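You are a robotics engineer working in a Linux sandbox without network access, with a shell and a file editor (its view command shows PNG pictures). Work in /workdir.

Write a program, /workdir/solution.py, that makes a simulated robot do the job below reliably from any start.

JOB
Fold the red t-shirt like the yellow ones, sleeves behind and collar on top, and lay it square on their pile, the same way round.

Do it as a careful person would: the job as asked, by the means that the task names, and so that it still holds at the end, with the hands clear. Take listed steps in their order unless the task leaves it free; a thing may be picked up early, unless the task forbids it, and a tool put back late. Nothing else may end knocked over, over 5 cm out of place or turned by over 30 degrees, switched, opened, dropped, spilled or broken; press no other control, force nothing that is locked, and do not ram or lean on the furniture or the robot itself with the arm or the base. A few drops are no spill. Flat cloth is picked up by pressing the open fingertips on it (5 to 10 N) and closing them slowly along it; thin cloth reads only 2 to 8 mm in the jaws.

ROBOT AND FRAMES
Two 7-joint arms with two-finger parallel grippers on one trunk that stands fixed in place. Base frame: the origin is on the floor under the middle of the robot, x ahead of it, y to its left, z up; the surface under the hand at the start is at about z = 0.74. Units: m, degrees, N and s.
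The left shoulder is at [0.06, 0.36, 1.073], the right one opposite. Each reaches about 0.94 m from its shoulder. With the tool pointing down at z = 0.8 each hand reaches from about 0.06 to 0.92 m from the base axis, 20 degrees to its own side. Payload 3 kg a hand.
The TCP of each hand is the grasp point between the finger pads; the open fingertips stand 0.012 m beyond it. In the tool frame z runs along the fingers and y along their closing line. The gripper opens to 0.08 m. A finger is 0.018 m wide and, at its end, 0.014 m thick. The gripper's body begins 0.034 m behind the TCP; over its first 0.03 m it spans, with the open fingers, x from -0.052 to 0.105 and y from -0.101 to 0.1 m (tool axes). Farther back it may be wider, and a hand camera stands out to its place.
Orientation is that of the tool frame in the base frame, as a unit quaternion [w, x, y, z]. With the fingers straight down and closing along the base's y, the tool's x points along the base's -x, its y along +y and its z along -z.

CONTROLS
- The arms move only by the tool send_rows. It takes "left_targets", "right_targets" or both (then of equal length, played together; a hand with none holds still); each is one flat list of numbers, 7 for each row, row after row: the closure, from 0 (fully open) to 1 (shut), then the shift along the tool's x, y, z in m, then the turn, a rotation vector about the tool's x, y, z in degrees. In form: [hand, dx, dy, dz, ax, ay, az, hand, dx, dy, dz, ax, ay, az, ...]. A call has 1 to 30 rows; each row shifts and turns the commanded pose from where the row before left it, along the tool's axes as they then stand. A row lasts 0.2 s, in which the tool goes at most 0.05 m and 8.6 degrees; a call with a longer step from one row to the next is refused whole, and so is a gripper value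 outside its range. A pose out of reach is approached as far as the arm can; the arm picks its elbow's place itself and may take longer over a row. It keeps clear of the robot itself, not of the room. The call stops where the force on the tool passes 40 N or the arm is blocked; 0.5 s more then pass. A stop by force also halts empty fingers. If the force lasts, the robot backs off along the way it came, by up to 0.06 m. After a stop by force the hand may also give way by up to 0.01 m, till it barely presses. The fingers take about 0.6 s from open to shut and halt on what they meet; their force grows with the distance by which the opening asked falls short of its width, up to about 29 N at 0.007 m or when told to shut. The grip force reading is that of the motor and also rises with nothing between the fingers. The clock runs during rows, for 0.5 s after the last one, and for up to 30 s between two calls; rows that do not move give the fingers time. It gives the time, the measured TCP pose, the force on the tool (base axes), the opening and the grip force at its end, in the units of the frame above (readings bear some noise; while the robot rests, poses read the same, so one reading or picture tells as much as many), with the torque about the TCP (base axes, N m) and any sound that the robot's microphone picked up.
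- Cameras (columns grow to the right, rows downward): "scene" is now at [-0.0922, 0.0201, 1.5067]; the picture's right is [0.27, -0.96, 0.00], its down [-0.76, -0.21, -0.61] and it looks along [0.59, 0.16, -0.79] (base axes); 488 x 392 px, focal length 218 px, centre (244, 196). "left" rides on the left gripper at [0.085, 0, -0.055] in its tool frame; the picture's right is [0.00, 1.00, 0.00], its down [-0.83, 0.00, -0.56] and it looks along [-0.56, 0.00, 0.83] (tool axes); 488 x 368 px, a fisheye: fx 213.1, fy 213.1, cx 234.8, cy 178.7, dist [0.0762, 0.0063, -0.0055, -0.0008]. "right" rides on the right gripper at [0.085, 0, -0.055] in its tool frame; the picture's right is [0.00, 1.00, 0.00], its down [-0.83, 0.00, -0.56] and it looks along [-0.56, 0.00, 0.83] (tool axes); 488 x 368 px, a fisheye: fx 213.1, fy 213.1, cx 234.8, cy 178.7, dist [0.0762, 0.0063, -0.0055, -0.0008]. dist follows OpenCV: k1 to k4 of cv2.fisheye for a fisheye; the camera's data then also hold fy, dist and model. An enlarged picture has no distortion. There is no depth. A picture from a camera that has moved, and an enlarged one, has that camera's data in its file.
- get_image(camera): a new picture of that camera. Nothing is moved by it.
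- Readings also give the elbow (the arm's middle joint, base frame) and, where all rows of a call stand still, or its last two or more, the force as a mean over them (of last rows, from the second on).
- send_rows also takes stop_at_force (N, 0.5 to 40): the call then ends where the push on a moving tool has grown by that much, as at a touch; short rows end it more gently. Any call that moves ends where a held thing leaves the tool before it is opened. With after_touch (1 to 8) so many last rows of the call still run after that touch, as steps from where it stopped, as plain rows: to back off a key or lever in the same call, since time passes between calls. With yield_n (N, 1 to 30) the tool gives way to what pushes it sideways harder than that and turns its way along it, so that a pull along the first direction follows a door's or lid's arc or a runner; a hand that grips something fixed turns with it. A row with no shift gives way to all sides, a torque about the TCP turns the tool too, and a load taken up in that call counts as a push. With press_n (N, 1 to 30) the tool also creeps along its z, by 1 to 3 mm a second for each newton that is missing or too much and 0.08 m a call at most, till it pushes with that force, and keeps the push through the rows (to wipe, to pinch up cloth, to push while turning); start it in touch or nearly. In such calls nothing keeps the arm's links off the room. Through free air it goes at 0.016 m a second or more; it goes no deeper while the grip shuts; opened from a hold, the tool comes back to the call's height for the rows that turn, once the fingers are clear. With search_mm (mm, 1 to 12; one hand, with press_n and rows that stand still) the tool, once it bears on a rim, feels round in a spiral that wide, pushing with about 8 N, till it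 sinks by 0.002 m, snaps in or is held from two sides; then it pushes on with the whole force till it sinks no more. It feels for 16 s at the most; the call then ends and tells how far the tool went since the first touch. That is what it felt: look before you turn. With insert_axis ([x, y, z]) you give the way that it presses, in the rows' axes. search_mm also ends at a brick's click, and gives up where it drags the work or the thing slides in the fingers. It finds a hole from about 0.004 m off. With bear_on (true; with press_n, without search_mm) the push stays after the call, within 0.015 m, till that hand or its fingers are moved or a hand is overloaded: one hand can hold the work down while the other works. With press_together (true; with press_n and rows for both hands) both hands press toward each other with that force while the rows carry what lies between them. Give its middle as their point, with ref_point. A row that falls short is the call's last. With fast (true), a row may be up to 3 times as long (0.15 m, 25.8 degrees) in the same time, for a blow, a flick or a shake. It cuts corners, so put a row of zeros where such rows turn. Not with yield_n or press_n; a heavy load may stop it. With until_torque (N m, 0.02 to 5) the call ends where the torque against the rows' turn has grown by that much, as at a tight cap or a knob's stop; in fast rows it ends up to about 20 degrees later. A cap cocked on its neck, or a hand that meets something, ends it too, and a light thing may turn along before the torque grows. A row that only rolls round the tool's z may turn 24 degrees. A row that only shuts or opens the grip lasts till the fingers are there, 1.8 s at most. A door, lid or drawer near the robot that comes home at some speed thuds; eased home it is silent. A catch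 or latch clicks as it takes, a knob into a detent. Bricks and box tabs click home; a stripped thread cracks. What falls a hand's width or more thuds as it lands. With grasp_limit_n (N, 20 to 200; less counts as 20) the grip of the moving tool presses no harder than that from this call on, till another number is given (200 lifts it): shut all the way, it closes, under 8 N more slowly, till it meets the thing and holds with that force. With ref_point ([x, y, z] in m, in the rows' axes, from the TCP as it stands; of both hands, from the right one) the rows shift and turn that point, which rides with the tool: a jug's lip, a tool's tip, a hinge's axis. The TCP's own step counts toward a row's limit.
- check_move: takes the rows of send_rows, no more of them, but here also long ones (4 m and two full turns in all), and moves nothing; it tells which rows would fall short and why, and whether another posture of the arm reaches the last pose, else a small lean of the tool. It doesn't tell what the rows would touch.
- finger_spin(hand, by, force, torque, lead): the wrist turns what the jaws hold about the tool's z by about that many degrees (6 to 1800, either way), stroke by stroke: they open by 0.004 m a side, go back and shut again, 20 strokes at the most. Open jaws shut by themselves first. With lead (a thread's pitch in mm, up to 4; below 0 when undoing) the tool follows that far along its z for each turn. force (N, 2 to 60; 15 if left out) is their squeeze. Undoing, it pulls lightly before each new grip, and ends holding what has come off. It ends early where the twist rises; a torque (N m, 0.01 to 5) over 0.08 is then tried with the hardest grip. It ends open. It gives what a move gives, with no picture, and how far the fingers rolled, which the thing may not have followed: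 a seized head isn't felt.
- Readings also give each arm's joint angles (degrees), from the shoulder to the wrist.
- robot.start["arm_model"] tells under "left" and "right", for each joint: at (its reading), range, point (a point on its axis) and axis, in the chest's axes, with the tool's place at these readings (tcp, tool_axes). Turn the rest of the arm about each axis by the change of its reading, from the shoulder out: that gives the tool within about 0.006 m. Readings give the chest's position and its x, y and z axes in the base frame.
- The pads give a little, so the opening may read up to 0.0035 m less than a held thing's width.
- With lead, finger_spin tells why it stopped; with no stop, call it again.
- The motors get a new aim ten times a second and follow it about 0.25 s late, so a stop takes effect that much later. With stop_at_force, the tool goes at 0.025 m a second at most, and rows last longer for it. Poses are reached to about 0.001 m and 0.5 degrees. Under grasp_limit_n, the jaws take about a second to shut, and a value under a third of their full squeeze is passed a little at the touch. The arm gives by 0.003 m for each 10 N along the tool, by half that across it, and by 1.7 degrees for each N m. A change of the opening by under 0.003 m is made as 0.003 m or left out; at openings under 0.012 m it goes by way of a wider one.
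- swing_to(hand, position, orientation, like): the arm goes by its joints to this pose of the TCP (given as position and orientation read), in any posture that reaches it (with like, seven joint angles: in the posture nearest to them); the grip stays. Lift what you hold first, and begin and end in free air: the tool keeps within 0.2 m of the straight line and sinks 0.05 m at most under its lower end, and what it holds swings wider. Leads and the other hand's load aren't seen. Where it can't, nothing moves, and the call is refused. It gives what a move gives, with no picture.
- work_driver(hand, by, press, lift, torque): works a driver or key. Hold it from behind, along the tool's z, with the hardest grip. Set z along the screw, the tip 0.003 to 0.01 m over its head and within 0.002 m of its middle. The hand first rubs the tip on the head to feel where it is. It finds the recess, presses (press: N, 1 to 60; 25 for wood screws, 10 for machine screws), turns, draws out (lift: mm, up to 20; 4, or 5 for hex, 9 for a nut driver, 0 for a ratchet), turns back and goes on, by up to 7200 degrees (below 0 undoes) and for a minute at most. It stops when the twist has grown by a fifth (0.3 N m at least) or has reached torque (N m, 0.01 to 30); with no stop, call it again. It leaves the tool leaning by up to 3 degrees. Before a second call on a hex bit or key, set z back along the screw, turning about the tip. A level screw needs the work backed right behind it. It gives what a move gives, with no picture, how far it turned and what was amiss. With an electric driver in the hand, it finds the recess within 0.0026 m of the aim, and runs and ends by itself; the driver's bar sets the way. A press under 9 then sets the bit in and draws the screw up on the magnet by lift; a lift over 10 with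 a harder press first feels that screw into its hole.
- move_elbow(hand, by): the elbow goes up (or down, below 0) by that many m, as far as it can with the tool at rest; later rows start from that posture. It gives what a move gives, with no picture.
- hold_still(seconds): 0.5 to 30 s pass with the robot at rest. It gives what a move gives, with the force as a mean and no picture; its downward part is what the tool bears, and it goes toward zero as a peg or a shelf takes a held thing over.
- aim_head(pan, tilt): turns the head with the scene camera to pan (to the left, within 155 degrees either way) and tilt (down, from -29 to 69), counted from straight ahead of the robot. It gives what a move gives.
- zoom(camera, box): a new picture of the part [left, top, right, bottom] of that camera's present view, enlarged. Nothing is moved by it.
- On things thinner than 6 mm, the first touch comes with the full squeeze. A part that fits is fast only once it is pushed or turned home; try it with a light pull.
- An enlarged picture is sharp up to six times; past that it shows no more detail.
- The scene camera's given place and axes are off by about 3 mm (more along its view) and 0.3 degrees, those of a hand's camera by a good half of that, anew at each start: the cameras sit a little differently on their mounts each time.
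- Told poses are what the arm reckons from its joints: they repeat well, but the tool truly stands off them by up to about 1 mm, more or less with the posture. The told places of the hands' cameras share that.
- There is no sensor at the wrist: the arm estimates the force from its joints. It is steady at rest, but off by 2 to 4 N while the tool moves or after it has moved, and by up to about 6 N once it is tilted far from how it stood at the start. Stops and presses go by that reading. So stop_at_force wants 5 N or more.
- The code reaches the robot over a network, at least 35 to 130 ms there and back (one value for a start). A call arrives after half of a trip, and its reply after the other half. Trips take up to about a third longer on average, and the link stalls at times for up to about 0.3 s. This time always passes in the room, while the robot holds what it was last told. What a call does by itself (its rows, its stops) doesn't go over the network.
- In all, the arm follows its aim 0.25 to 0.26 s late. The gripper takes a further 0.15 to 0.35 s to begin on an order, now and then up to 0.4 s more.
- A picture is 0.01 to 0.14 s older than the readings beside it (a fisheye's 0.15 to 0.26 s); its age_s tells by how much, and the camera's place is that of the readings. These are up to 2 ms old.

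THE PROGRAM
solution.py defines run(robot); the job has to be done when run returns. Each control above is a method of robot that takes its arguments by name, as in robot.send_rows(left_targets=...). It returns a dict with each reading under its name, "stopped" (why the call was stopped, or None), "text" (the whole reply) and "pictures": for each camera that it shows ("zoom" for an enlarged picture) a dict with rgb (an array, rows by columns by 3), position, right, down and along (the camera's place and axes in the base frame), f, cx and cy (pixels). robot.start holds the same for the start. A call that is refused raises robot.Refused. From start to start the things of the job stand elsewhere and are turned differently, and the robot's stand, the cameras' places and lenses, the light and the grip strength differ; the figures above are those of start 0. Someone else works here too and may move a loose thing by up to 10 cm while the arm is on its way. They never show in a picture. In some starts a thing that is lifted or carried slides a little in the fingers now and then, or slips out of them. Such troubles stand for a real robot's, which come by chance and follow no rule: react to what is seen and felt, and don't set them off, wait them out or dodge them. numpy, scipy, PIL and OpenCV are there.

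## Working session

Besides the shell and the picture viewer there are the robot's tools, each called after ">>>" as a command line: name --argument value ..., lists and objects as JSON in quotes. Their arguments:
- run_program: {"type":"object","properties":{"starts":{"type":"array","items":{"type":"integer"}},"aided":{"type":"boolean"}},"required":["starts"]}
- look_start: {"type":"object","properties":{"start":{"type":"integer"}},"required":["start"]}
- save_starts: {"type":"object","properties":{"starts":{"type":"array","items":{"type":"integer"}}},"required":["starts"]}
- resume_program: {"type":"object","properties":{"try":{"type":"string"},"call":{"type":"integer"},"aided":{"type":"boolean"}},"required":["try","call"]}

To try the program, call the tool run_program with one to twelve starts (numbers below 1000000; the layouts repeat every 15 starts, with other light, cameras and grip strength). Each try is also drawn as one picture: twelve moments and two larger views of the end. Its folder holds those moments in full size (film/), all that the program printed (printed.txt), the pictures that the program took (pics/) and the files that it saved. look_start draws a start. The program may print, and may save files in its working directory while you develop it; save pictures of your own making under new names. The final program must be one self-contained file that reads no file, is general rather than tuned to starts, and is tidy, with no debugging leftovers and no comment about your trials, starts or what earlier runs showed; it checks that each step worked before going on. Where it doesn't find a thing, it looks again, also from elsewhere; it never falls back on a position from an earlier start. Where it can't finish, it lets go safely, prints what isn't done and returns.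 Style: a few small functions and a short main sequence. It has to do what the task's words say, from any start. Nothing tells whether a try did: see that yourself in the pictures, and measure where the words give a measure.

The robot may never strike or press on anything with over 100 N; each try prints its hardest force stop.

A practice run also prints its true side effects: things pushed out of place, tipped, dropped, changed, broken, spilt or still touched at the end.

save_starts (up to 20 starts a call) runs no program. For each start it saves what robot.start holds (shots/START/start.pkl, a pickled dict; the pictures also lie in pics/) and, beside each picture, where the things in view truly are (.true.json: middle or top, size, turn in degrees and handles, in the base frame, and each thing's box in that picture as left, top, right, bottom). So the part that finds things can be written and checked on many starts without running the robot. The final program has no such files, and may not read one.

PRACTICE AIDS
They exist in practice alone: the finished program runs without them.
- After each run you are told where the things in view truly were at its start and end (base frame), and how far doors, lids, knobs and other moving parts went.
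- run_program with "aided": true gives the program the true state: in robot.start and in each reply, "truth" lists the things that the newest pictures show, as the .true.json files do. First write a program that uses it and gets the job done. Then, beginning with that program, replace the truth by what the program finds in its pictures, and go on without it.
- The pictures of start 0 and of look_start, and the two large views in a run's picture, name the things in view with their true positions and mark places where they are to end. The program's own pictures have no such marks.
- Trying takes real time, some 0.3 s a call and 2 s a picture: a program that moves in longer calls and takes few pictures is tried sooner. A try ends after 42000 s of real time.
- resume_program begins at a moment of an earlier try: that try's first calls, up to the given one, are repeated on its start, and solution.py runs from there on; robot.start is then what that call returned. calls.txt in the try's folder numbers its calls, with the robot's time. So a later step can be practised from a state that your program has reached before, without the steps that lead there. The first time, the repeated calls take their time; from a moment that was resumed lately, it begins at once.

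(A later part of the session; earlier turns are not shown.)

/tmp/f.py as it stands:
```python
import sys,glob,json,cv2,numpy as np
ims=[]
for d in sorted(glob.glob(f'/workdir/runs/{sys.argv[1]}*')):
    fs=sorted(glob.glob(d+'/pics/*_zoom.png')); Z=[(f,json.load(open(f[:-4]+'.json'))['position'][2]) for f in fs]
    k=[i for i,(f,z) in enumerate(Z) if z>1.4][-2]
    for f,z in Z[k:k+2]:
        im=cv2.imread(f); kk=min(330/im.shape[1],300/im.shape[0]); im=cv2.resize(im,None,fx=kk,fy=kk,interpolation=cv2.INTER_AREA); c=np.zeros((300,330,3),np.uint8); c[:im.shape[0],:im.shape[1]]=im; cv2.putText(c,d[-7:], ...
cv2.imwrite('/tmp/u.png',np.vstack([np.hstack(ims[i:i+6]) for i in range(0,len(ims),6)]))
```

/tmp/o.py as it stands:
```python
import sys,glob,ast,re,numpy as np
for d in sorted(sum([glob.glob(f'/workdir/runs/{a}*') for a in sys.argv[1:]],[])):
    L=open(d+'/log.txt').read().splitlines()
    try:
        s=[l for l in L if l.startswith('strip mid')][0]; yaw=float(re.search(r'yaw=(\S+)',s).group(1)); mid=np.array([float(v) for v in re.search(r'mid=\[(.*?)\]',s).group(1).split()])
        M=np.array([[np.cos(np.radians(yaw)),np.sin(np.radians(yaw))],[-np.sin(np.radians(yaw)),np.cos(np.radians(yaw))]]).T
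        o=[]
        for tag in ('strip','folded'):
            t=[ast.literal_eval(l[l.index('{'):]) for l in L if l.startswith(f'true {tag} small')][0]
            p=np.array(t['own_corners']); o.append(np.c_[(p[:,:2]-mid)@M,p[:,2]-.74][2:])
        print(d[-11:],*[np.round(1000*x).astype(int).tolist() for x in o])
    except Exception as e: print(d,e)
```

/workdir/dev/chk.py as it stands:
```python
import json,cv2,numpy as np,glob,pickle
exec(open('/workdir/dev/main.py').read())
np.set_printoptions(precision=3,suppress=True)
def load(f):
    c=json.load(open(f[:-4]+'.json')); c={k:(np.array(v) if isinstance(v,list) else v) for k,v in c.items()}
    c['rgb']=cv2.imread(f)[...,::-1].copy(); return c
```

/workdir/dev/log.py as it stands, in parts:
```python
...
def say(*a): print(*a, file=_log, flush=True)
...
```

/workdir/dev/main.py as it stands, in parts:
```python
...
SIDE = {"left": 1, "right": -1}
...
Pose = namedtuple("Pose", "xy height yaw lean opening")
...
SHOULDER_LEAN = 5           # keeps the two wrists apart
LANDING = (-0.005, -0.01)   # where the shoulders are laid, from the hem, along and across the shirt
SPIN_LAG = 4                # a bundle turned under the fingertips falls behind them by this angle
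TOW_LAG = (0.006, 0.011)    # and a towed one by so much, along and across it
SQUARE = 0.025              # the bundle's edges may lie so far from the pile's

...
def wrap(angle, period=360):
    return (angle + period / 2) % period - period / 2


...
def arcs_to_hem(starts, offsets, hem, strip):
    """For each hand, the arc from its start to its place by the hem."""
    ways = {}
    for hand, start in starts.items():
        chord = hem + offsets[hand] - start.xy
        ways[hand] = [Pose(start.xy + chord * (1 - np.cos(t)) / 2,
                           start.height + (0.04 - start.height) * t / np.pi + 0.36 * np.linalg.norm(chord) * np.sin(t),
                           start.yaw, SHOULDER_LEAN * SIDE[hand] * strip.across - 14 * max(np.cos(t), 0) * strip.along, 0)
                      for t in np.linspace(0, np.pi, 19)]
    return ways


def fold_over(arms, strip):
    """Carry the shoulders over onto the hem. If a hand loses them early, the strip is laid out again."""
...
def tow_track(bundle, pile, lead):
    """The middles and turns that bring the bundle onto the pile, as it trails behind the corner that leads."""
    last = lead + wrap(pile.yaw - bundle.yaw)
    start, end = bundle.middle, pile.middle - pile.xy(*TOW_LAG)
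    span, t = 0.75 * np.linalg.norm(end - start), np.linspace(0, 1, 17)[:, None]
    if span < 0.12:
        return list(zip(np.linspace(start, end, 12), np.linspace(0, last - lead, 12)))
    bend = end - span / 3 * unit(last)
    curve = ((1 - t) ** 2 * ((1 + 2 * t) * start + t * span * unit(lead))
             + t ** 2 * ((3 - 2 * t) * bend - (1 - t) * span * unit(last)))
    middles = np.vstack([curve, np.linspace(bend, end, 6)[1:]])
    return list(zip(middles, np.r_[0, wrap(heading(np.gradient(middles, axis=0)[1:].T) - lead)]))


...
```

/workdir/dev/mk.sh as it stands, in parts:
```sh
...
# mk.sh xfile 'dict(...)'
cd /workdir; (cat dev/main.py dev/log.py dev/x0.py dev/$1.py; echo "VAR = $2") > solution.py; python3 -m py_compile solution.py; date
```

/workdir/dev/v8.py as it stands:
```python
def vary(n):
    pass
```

View /tmp/u.png

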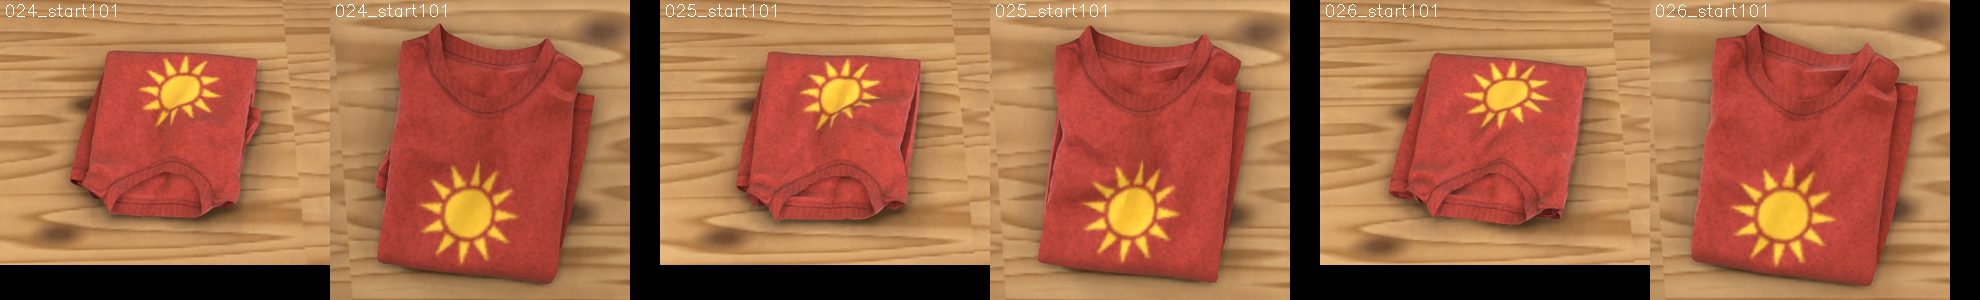

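```bash
cd /workdir; cp dev/main.py dev/main_023.py; python3 - <<'E'
s=open('dev/main.py').read()
s=s.replace('''LANDING = (-0.005, -0.01)   #''','''ARC_RISE = 0.26             # of the shoulders' arc, by its length; on a higher one the sleeves fall open
LANDING = (-0.005, -0.01)   #''')
s=s.replace('''                           start.height + (0.04 - start.height) * t / np.pi + 0.36 * np.linalg.norm(chord) * np.sin(t),''','''                           start.height + (0.04 - start.height) * t / np.pi + ARC_RISE * np.linalg.norm(chord) * np.sin(t),''')
s=s.replace('''TOW_LAG = (0.006, 0.011)    # and a towed one by so much, along and across it
''','''TOW_LAG = (0.006, 0.011)    # a towed one falls behind by so much, along and across it,
TOW_TWIST = 2.5             # and by this angle
''')
s=s.replace("last = lead + wrap(pile.yaw - bundle.yaw)","last = lead + wrap(pile.yaw + TOW_TWIST - bundle.yaw)")
open('dev/main.py','w').write(s)
E
cat > dev/v10.py <<'E'
def vary(n):
    globals()['ARC_RISE'] = (0.22, 0.26, 0.30)[n % 3]; say('variant', ARC_RISE)
E
cat dev/main.py dev/log.py dev/v10.py > solution.py; python3 dev/fake.py 0 4 11 12
```

```text
== 0 time 119 calls 87 stage 4 0X-gap:0.15 1X-gap:0.13 2X-gap:0.15 2r-open:0.78 3r-open:0.78 end off [-0.007 -0.01 ] 2.6
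== 4 time 119 calls 87 stage 4 0X-gap:0.11 1X-gap:0.13 end off [-0.003 -0.011] 2.4
== 11 time 122 calls 87 stage 4 0X-gap:0.13 1X-gap:0.14 end off [-0.01  -0.005] 3.6
== 12 time 128 calls 93 stage 4 0X-gap:0.11 1X-gap:0.11 2X-gap:0.14 end off [-0.003 -0.011] 2.6
```

>>> run_program --starts '[106,107,108,109,110,111,112,113,114,115,116,117]' --aided true

```text
start 106: the program ran to its end; ended at 144 s after 86 calls; force stops 0; side effects: none; picture: runs/027_start106/film.png
truly, at the start (base frame, m): small red t-shirt middle [0.494, 0.025, 0.742], its own corners (two of the hem, then the upper outer ends) [[0.241, -0.106, 0.742], [0.289, 0.223, 0.742], [0.644, 0.258, 0.743], [0.571, -0.241, 0.743]], the middle of its top edge [0.695, -0.004, 0.742], 100% lying open; folded yellow t-shirt middle [0.403, -0.41, 0.771], turned -74.0 degrees; folded yellow t-shirt middle [0.413, -0.398, 0.75], turned -77.0 degrees
truly, at the end (base frame, m): small red t-shirt middle [0.392, -0.418, 0.794], its own corners (two of the hem, then the upper outer ends) [[0.478, -0.36, 0.791], [0.476, -0.409, 0.787], [0.412, -0.37, 0.796], [0.405, -0.437, 0.786]], the middle of its top edge [0.497, -0.384, 0.788], 27% lying open; folded yellow t-shirt middle [0.403, -0.41, 0.771], turned -74.0 degrees; folded yellow t-shirt middle [0.413, -0.398, 0.75], turned -77.0 degrees; small spray bottle trigger middle [0.915, -0.631, 0.92], turned to -0.0 degrees (shut 0.0, open 20.0)
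truly, parts that move: small spray bottle trigger turns from 0 (shut) to 20 (open) degrees: -0 at the start, -0 to -0 on the way, -0 at the end

start 107: the program ran to its end; ended at 133 s after 87 calls; force stops 0; side effects: none; picture: runs/027_start107/film.png
truly, at the start (base frame, m): small red t-shirt middle [0.553, -0.068, 0.742], its own corners (two of the hem, then the upper outer ends) [[0.325, -0.238, 0.742], [0.319, 0.095, 0.742], [0.664, 0.186, 0.743], [0.672, -0.318, 0.743]], the middle of its top edge [0.756, -0.064, 0.742], 100% lying open; folded yellow t-shirt middle [0.497, -0.513, 0.771], turned -85.0 degrees; folded yellow t-shirt middle [0.509, -0.505, 0.75], turned -87.0 degrees
truly, at the end (base frame, m): small red t-shirt middle [0.481, -0.511, 0.795], its own corners (two of the hem, then the upper outer ends) [[0.567, -0.484, 0.791], [0.561, -0.529, 0.791], [0.517, -0.475, 0.793], [0.465, -0.466, 0.79]], the middle of its top edge [0.596, -0.494, 0.783], 26% lying open; folded yellow t-shirt middle [0.497, -0.513, 0.771], turned -85.0 degrees; folded yellow t-shirt middle [0.509, -0.505, 0.75], turned -87.0 degrees

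start 108: the program ran to its end; ended at 131 s after 87 calls; force stops 0; side effects: none; picture: runs/027_start108/film.png
truly, at the start (base frame, m): small red t-shirt middle [0.502, 0.029, 0.742], its own corners (two of the hem, then the upper outer ends) [[0.297, -0.17, 0.742], [0.249, 0.16, 0.742], [0.579, 0.296, 0.743], [0.653, -0.204, 0.743]], the middle of its top edge [0.703, 0.059, 0.742], 100% lying open; folded yellow t-shirt middle [0.522, -0.341, 0.771], turned -80.0 degrees; folded yellow t-shirt middle [0.532, -0.329, 0.75], turned -82.0 degrees
truly, at the end (base frame, m): small red t-shirt middle [0.508, -0.344, 0.793], its own corners (two of the hem, then the upper outer ends) [[0.601, -0.302, 0.789], [0.606, -0.356, 0.791], [0.528, -0.293, 0.797], [0.554, -0.377, 0.791]], the middle of its top edge [0.617, -0.343, 0.788], 27% lying open; folded yellow t-shirt middle [0.522, -0.341, 0.771], turned -80.0 degrees; folded yellow t-shirt middle [0.532, -0.329, 0.75], turned -82.0 degrees
truly, parts that move: small spray bottle trigger turns from 0 (shut) to 20 (open) degrees: -0 at the start, -0 to -0 on the way, -0 at the end

start 109: the program ran to its end; ended at 150 s after 87 calls; force stops 0; side effects: none; picture: runs/027_start109/film.png
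truly, at the start (base frame, m): small red t-shirt middle [0.522, 0.0, 0.742], its own corners (two of the hem, then the upper outer ends) [[0.264, -0.121, 0.742], [0.325, 0.206, 0.742], [0.681, 0.227, 0.743], [0.589, -0.269, 0.743]], the middle of its top edge [0.721, -0.037, 0.742], 100% lying open; folded yellow t-shirt middle [0.432, -0.544, 0.771], turned -83.0 degrees; folded yellow t-shirt middle [0.443, -0.534, 0.75], turned -86.0 degrees
truly, at the end (base frame, m): small red t-shirt middle [0.421, -0.544, 0.794], its own corners (two of the hem, then the upper outer ends) [[0.514, -0.519, 0.792], [0.511, -0.571, 0.791], [0.441, -0.488, 0.801], [0.417, -0.504, 0.79]], the middle of its top edge [0.53, -0.534, 0.784], 26% lying open; folded yellow t-shirt middle [0.432, -0.544, 0.771], turned -83.0 degrees; folded yellow t-shirt middle [0.443, -0.534, 0.75], turned -86.0 degrees
truly, parts that move: small spray bottle trigger turns from 0 (shut) to 20 (open) degrees: -0 at the start, -0 to -0 on the way, -0 at the end

start 110: the program ran to its end; ended at 142 s after 87 calls; force stops 0; side effects: none; picture: runs/027_start110/film.png
truly, at the start (base frame, m): small red t-shirt middle [0.526, -0.022, 0.742], its own corners (two of the hem, then the upper outer ends) [[0.31, -0.209, 0.742], [0.281, 0.123, 0.742], [0.618, 0.239, 0.743], [0.663, -0.263, 0.743]], the middle of its top edge [0.728, -0.004, 0.742], 100% lying open; folded yellow t-shirt middle [0.569, -0.475, 0.771], turned -80.0 degrees; folded yellow t-shirt middle [0.58, -0.463, 0.75], turned -83.0 degrees
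truly, at the end (base frame, m): small red t-shirt middle [0.556, -0.476, 0.794], its own corners (two of the hem, then the upper outer ends) [[0.641, -0.438, 0.793], [0.637, -0.478, 0.796], [0.575, -0.424, 0.802], [0.542, -0.418, 0.792]], the middle of its top edge [0.665, -0.452, 0.783], 27% lying open; folded yellow t-shirt middle [0.569, -0.475, 0.771], turned -80.0 degrees; folded yellow t-shirt middle [0.58, -0.463, 0.75], turned -83.0 degrees
truly, parts that move: small spray bottle trigger turns from 0 (shut) to 20 (open) degrees: -0 at the start, -0 to -0 on the way, -0 at the end

start 111: the program ran to its end; ended at 140 s after 87 calls; force stops 0; side effects: none; picture: runs/027_start111/film.png
truly, at the start (base frame, m): small red t-shirt middle [0.565, 0.046, 0.742], its own corners (two of the hem, then the upper outer ends) [[0.357, -0.149, 0.742], [0.314, 0.182, 0.742], [0.647, 0.311, 0.743], [0.711, -0.19, 0.743]], the middle of its top edge [0.766, 0.072, 0.742], 100% lying open; folded yellow t-shirt middle [0.403, -0.434, 0.771], turned -78.0 degrees; folded yellow t-shirt middle [0.413, -0.422, 0.75], turned -80.0 degrees
truly, at the end (base frame, m): small red t-shirt middle [0.405, -0.439, 0.793], its own corners (two of the hem, then the upper outer ends) [[0.494, -0.389, 0.792], [0.494, -0.482, 0.797], [0.427, -0.379, 0.796], [0.451, -0.473, 0.791]], the middle of its top edge [0.516, -0.428, 0.782], 28% lying open; folded yellow t-shirt middle [0.403, -0.434, 0.771], turned -78.0 degrees; folded yellow t-shirt middle [0.413, -0.422, 0.75], turned -80.0 degrees; small spray bottle trigger middle [0.915, -0.631, 0.92], turned to -0.0 degrees (shut 0.0, open 20.0)
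truly, parts that move: small spray bottle trigger turns from 0 (shut) to 20 (open) degrees: -0 at the start, -0 to -0 on the way, -0 at the end

start 112: the program ran to its end; ended at 135 s after 87 calls; force stops 0; side effects: none; picture: runs/027_start112/film.png
truly, at the start (base frame, m): small red t-shirt middle [0.547, -0.022, 0.742], its own corners (two of the hem, then the upper outer ends) [[0.4, -0.267, 0.742], [0.268, 0.038, 0.742], [0.552, 0.255, 0.743], [0.752, -0.209, 0.743]], the middle of its top edge [0.733, 0.058, 0.742], 100% lying open; folded yellow t-shirt middle [0.439, -0.491, 0.771], turned -66.0 degrees; folded yellow t-shirt middle [0.447, -0.485, 0.75], turned -68.0 degrees
truly, at the end (base frame, m): small red t-shirt middle [0.436, -0.497, 0.793], its own corners (two of the hem, then the upper outer ends) [[0.523, -0.443, 0.791], [0.538, -0.501, 0.791], [0.457, -0.453, 0.796], [0.472, -0.54, 0.792]], the middle of its top edge [0.538, -0.455, 0.789], 27% lying open; folded yellow t-shirt middle [0.439, -0.491, 0.771], turned -66.0 degrees; folded yellow t-shirt middle [0.447, -0.485, 0.75], turned -68.0 degrees

start 113: the program ran to its end; ended at 127 s after 86 calls; force stops 0; side effects: none; picture: runs/027_start113/film.png
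truly, at the start (base frame, m): small red t-shirt middle [0.505, 0.008, 0.742], its own corners (two of the hem, then the upper outer ends) [[0.294, -0.184, 0.742], [0.256, 0.147, 0.742], [0.591, 0.271, 0.743], [0.648, -0.23, 0.743]], the middle of its top edge [0.707, 0.031, 0.742], 100% lying open; folded yellow t-shirt middle [0.409, -0.464, 0.771], turned -65.0 degrees; folded yellow t-shirt middle [0.416, -0.459, 0.75], turned -67.0 degrees
truly, at the end (base frame, m): small red t-shirt middle [0.401, -0.478, 0.793], its own corners (two of the hem, then the upper outer ends) [[0.47, -0.4, 0.793], [0.489, -0.465, 0.796], [0.406, -0.415, 0.796], [0.421, -0.47, 0.786]], the middle of its top edge [0.504, -0.431, 0.783], 28% lying open; folded yellow t-shirt middle [0.409, -0.464, 0.771], turned -65.0 degrees; folded yellow t-shirt middle [0.416, -0.459, 0.75], turned -67.0 degrees

start 114: the program ran to its end; ended at 131 s after 86 calls; force stops 0; side effects: none; picture: runs/027_start114/film.png
truly, at the start (base frame, m): small red t-shirt middle [0.536, -0.095, 0.742], its own corners (two of the hem, then the upper outer ends) [[0.307, -0.265, 0.742], [0.302, 0.068, 0.742], [0.647, 0.159, 0.743], [0.655, -0.345, 0.743]], the middle of its top edge [0.739, -0.092, 0.742], 100% lying open; folded yellow t-shirt middle [0.455, -0.49, 0.771], turned -66.0 degrees; folded yellow t-shirt middle [0.462, -0.483, 0.75], turned -68.0 degrees
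truly, at the end (base frame, m): small red t-shirt middle [0.439, -0.496, 0.794], its own corners (two of the hem, then the upper outer ends) [[0.516, -0.426, 0.791], [0.525, -0.483, 0.792], [0.442, -0.438, 0.797], [0.471, -0.517, 0.789]], the middle of its top edge [0.537, -0.441, 0.785], 28% lying open; folded yellow t-shirt middle [0.455, -0.49, 0.771], turned -66.0 degrees; folded yellow t-shirt middle [0.462, -0.483, 0.75], turned -68.0 degrees

start 115: the program ran to its end; ended at 153 s after 87 calls; force stops 0; side effects: none; picture: runs/027_start115/film.png
truly, at the start (base frame, m): small red t-shirt middle [0.539, -0.004, 0.742], its own corners (two of the hem, then the upper outer ends) [[0.301, -0.161, 0.742], [0.315, 0.172, 0.742], [0.665, 0.243, 0.743], [0.643, -0.261, 0.743]], the middle of its top edge [0.742, -0.013, 0.742], 100% lying open; folded yellow t-shirt middle [0.395, -0.374, 0.771], turned -108.0 degrees; folded yellow t-shirt middle [0.404, -0.372, 0.75], turned -111.0 degrees
truly, at the end (base frame, m): small red t-shirt middle [0.378, -0.376, 0.794], its own corners (two of the hem, then the upper outer ends) [[0.472, -0.386, 0.791], [0.45, -0.411, 0.791], [0.421, -0.334, 0.798], [0.387, -0.428, 0.791]], the middle of its top edge [0.487, -0.405, 0.783], 27% lying open; folded yellow t-shirt middle [0.395, -0.374, 0.771], turned -108.0 degrees; folded yellow t-shirt middle [0.404, -0.372, 0.75], turned -111.0 degrees

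start 116: the program ran to its end; ended at 148 s after 87 calls; force stops 0; side effects: none; picture: runs/027_start116/film.png
truly, at the start (base frame, m): small red t-shirt middle [0.506, 0.029, 0.742], its own corners (two of the hem, then the upper outer ends) [[0.253, -0.102, 0.742], [0.301, 0.228, 0.742], [0.656, 0.262, 0.743], [0.583, -0.237, 0.743]], the middle of its top edge [0.707, 0.0, 0.742], 100% lying open; folded yellow t-shirt middle [0.439, -0.442, 0.771], turned -121.0 degrees; folded yellow t-shirt middle [0.448, -0.44, 0.75], turned -124.0 degrees
truly, at the end (base frame, m): small red t-shirt middle [0.423, -0.439, 0.795], its own corners (two of the hem, then the upper outer ends) [[0.513, -0.463, 0.789], [0.483, -0.498, 0.797], [0.467, -0.439, 0.8], [0.435, -0.439, 0.786]], the middle of its top edge [0.522, -0.491, 0.785], 27% lying open; folded yellow t-shirt middle [0.439, -0.442, 0.771], turned -121.0 degrees; folded yellow t-shirt middle [0.448, -0.44, 0.75], turned -124.0 degrees
truly, parts that move: small spray bottle trigger turns from 0 (shut) to 20 (open) degrees: -0 at the start, -0 to -0 on the way, -0 at the end

start 117: the program ran to its end; ended at 151 s after 93 calls; force stops 0; side effects: none; picture: runs/027_start117/film.png
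truly, at the start (base frame, m): small red t-shirt middle [0.599, 0.054, 0.742], its own corners (two of the hem, then the upper outer ends) [[0.374, -0.12, 0.742], [0.362, 0.213, 0.742], [0.705, 0.311, 0.743], [0.722, -0.194, 0.743]], the middle of its top edge [0.802, 0.062, 0.742], 100% lying open; folded yellow t-shirt middle [0.431, -0.437, 0.771], turned -79.0 degrees; folded yellow t-shirt middle [0.442, -0.425, 0.75], turned -81.0 degrees
truly, at the end (base frame, m): small red t-shirt middle [0.418, -0.441, 0.794], its own corners (two of the hem, then the upper outer ends) [[0.508, -0.384, 0.795], [0.513, -0.439, 0.796], [0.427, -0.377, 0.8], [0.45, -0.482, 0.794]], the middle of its top edge [0.521, -0.411, 0.789], 26% lying open; folded yellow t-shirt middle [0.431, -0.437, 0.771], turned -79.0 degrees; folded yellow t-shirt middle [0.442, -0.425, 0.75], turned -81.0 degrees
```

```bash
cd /workdir; for d in runs/027*; do echo $(grep -h variant $d/log.txt) $(cat $d/printed.txt); done > /tmp/v.txt; python3 /tmp/o.py 027 | awk '{print $1,$(NF-2),$(NF-1),$NF}' > /tmp/w.txt; python3 dev/ends.py 027 | cut -c12- | paste /tmp/v.txt /tmp/w.txt - | sort; python3 /tmp/f.py 027
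```

```text
variant 0.22	27_start108 [-31, 61, 10]]	 edges fold/collar/right/left [-4 -7 -2 -1] size [226. 190.] yaw -0.4
variant 0.22	27_start111 [-115, 39, 9]]	 edges fold/collar/right/left [  6  11 -13   0] size [234. 202.] yaw -3.8
variant 0.22	27_start114 [-56, 38, 9]]	 edges fold/collar/right/left [-6 -5 -8 16] size [230. 212.] yaw 4.2
variant 0.22	27_start117 [-108, 50, 10]]	 edges fold/collar/right/left [-1 -8 -6  3] size [222. 197.] yaw 3.8
variant 0.26	27_start106 [11, 22, 5]]	 edges fold/collar/right/left [ 0 -5 -9 -3] size [223. 195.] yaw 1.2
variant 0.26	27_start109 [-5, -38, 11]]	 edges fold/collar/right/left [-1 -6  3 -2] size [224. 184.] yaw -1.7
variant 0.26	27_start112 [-55, 60, 13]]	 edges fold/collar/right/left [  5   3 -15  -2] size [228. 202.] yaw -4.1
variant 0.26	27_start115 [-70, 45, 10]]	 edges fold/collar/right/left [ -4  -8 -12 -10] size [225. 191.] yaw 0.7
variant 0.3	27_start107 [-36, -52, 8]]	 edges fold/collar/right/left [-7 -5  1 -1] size [231. 187.] yaw 1.3
variant 0.3	27_start110 [-3, -57, 10]]	 edges fold/collar/right/left [-1 -6 -6  1] size [224. 197.] yaw 2.5
variant 0.3	27_start113 [-14, 10, 5]]	 edges fold/collar/right/left [ -5  -6 -13  -3] size [229. 199.] yaw 0.0
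variant 0.3	27_start116 [-8, -6, 4]]	 edges fold/collar/right/left [ -3 -10 -13  -2] size [222. 200.] yaw 2.1
```

View /tmp/s.png

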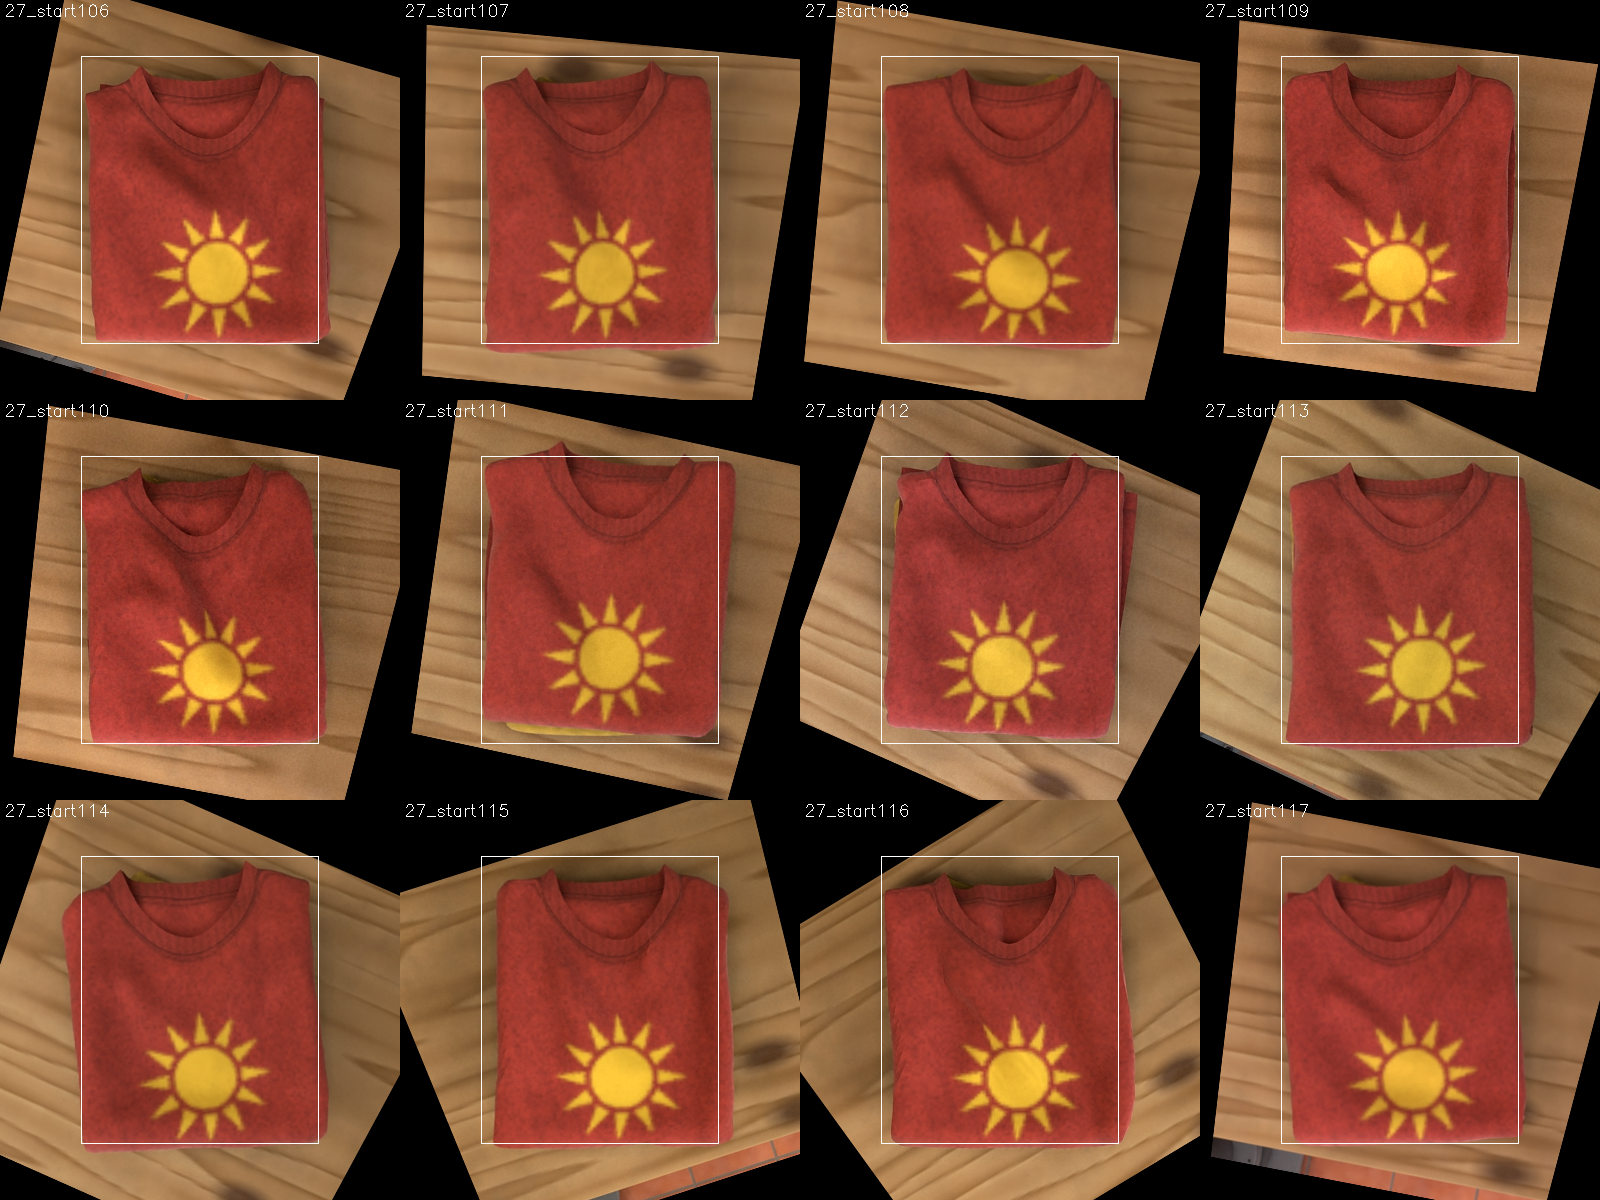

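View /tmp/u.png

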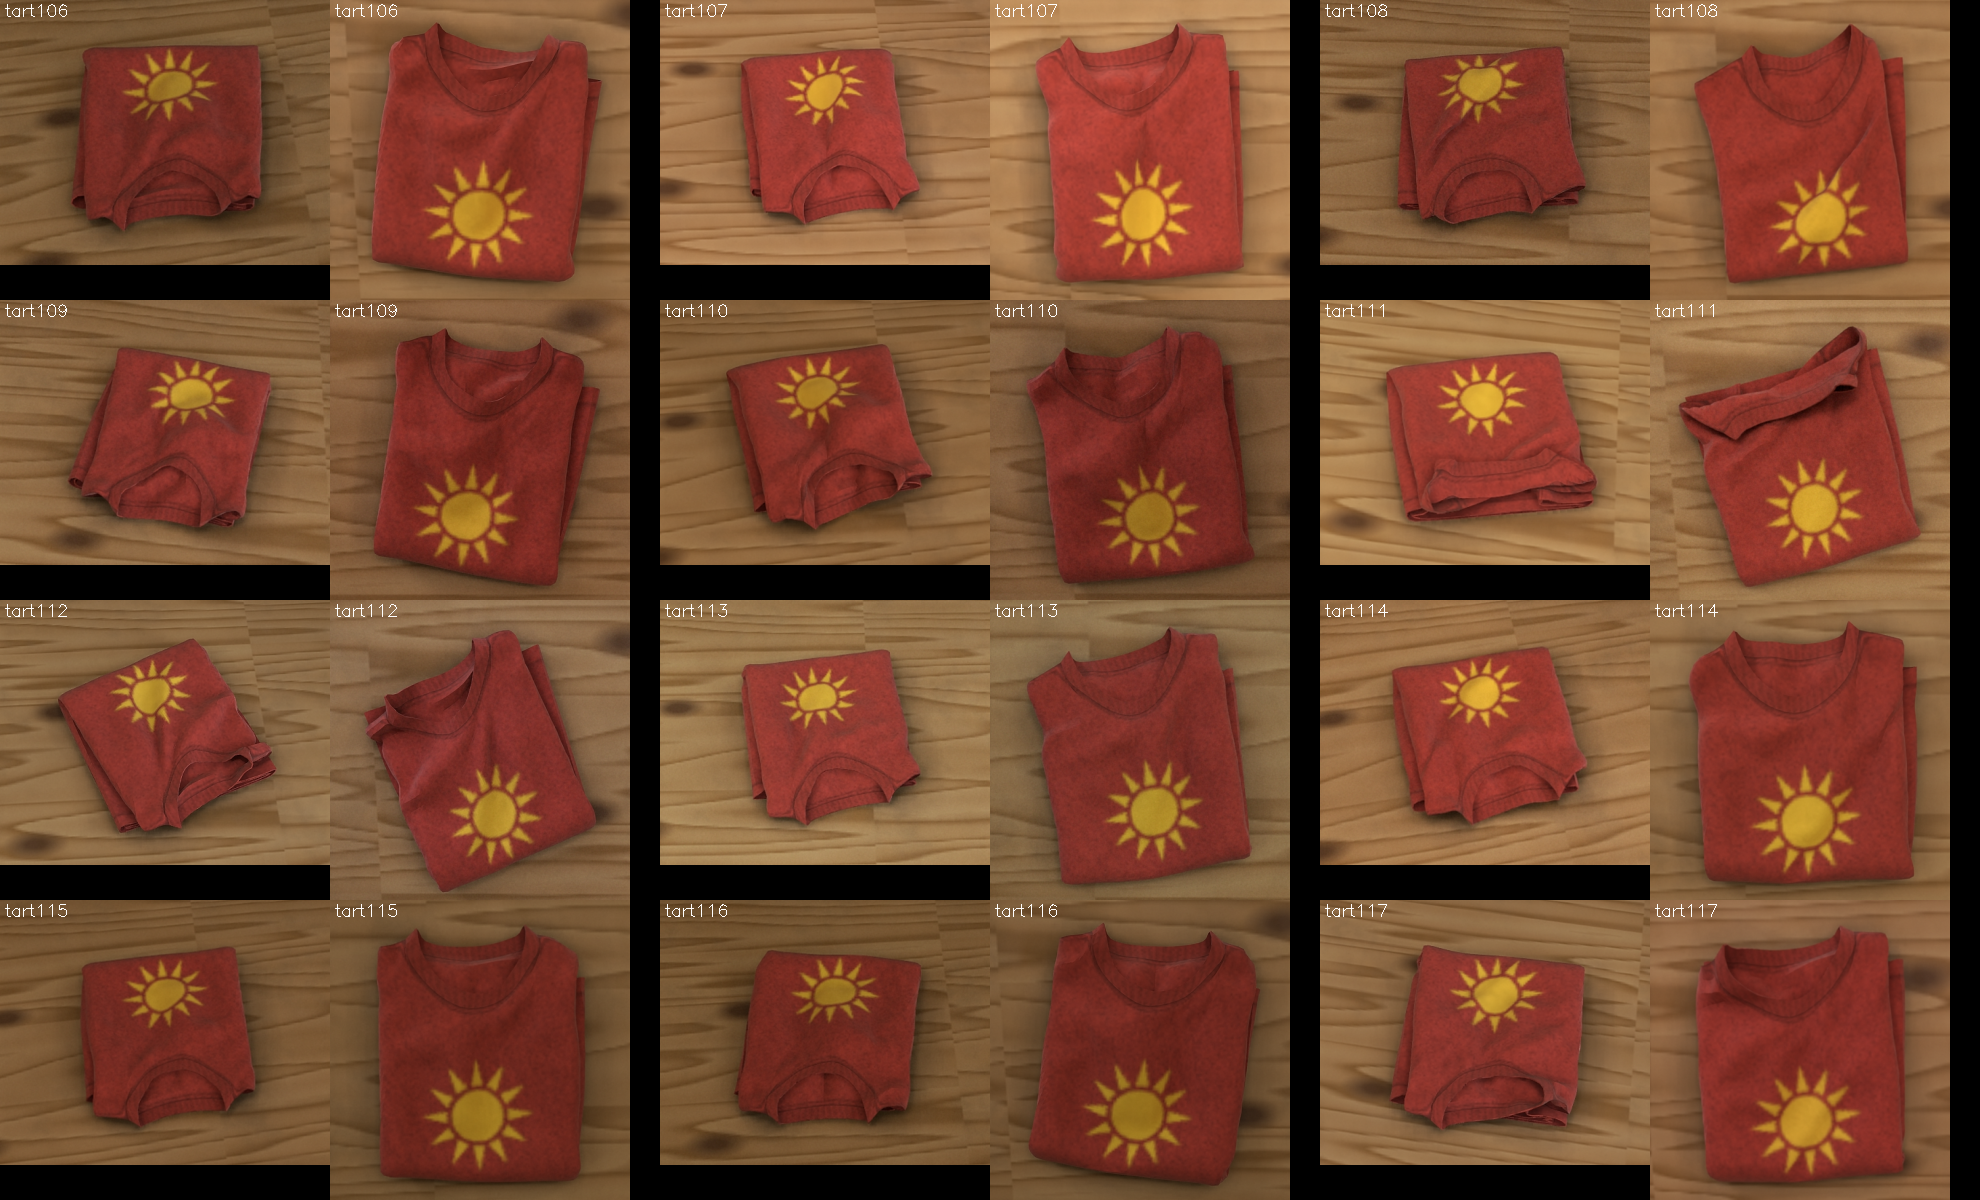

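```bash
cd /workdir; python3 - <<'E'
s=open('dev/main.py').read()
s=s.replace('''ARC_RISE = 0.26             # of the shoulders' arc, by its length; on a higher one the sleeves fall open
''','''ARC_RISE = 0.115            # if the shoulders are carried any higher, the sleeves fall open
''')
s=s.replace('''+ ARC_RISE * np.linalg.norm(chord) * np.sin(t),''','''+ min(0.15 * np.sin(t), ARC_RISE),''')
open('dev/main.py','w').write(s)
E
grep -n "ARC_RISE" dev/main.py; grep -A3 "^pinch (0.006, 0.044" runs/027_start11[1-3]/log.txt runs/023_start10[0-2]/log.txt | grep " L \[" | cut -c1-200 | awk 'NR%3!=0'| cut -c1-100
```

```text
35:ARC_RISE = 0.115            # if the shoulders are carried any higher, the sleeves fall open
491:                           start.height + (0.04 - start.height) * t / np.pi + min(0.15 * np.sin(t), ARC_RISE),
runs/027_start111/log.txt-  [80.7 1304s n=10 ] L [0.691 0.131 0.832] w=5.8 g=20 Fz=-1.5 q=[8, 37, 11
runs/027_start111/log.txt-  [83.9 1443s n=12 ] L [0.439 0.089 0.781] w=6.0 g=20 Fz=-0.2 q=[16, 22, 1
runs/027_start112/log.txt-  [72.6 1060s n=10 ] L [0.654 0.096 0.847] w=5.3 g=18 Fz=1.2 q=[19, 32, 4,
runs/027_start112/log.txt-  [75.9 1215s n=12 ] L [0.407 0.003 0.78 ] w=5.3 g=18 Fz=3.8 q=[34, 25, 9,
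runs/027_start113/log.txt-  [71.4 1038s n=11 ] L [0.689 0.094 0.858] w=5.0 g=23 Fz=2.3 q=[10, 36, 13
runs/027_start113/log.txt-  [74.5 1176s n=12 ] L [0.43  0.061 0.78 ] w=5.0 g=23 Fz=0.3 q=[19, 24, 15
runs/023_start100/log.txt-  [74.4 969s n=10 ] L [0.704 0.051 0.876] w=4.9 g=28 Fz=-0.6 q=[8, 40, 19,
runs/023_start100/log.txt-  [77.6 1094s n=12 ] L [0.447 0.06  0.782] w=4.9 g=28 Fz=1.2 q=[13, 25, 20
runs/023_start101/log.txt-  [76.5 1037s n=11 ] L [0.706 0.066 0.872] w=5.1 g=34 Fz=1.4 q=[4, 40, 23,
runs/023_start101/log.txt-  [79.6 1163s n=12 ] L [0.455 0.11  0.782] w=5.1 g=33 Fz=1.6 q=[4, 24, 22,
runs/023_start102/log.txt-  [90.6 1192s n=10 ] L [0.675 0.126 0.873] w=6.0 g=17 Fz=0.8 q=[4, 31, 16,
runs/023_start102/log.txt-  [94.7 1358s n=12 ] L [0.422 0.119 0.78 ] w=6.0 g=17 Fz=0.4 q=[12, 20, 17
```

```bash
cd /workdir; python3 - <<'E'
s=open('dev/main.py').read()
s=s.replace('''ARC_RISE = 0.115            # if the shoulders are carried any higher, the sleeves fall open
''','''ARC_RISE = 0.27             # of the shoulders' arc, by its span; on a higher one the sleeves fall open
''')
old=s[s.index("        chord = hem + offsets[hand] - start.xy"):s.index("    return ways\n\n\ndef fold_over")]
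new='''        chord = hem + offsets[hand] - start.xy
        span = np.linalg.norm(chord)
        ways[hand] = [Pose(start.xy + chord * (1 - np.cos(t)) / 2,
                           start.height + (0.04 - start.height) * t / np.pi + span * min(0.36 * np.sin(t), ARC_RISE),
                           start.yaw, SHOULDER_LEAN * SIDE[hand] * strip.across - 14 * max(np.cos(t), 0) * strip.along, 0)
                      for t in np.linspace(0, np.pi, 19)]
'''
s=s.replace(old,new)
open('dev/main.py','w').write(s)
E
cat dev/main.py dev/log.py dev/v8.py > solution.py; python3 dev/fake.py 0 7
```

```text
== 0 time 119 calls 87 stage 4 0X-gap:0.15 1X-gap:0.13 2X-gap:0.15 2r-open:0.78 3r-open:0.78 end off [-0.007 -0.01 ] 2.6
== 7 time 119 calls 87 stage 4 1X-gap:0.08 2X-gap:0.10 2r-open:0.77 end off [ 0.    -0.012] 2.8
```

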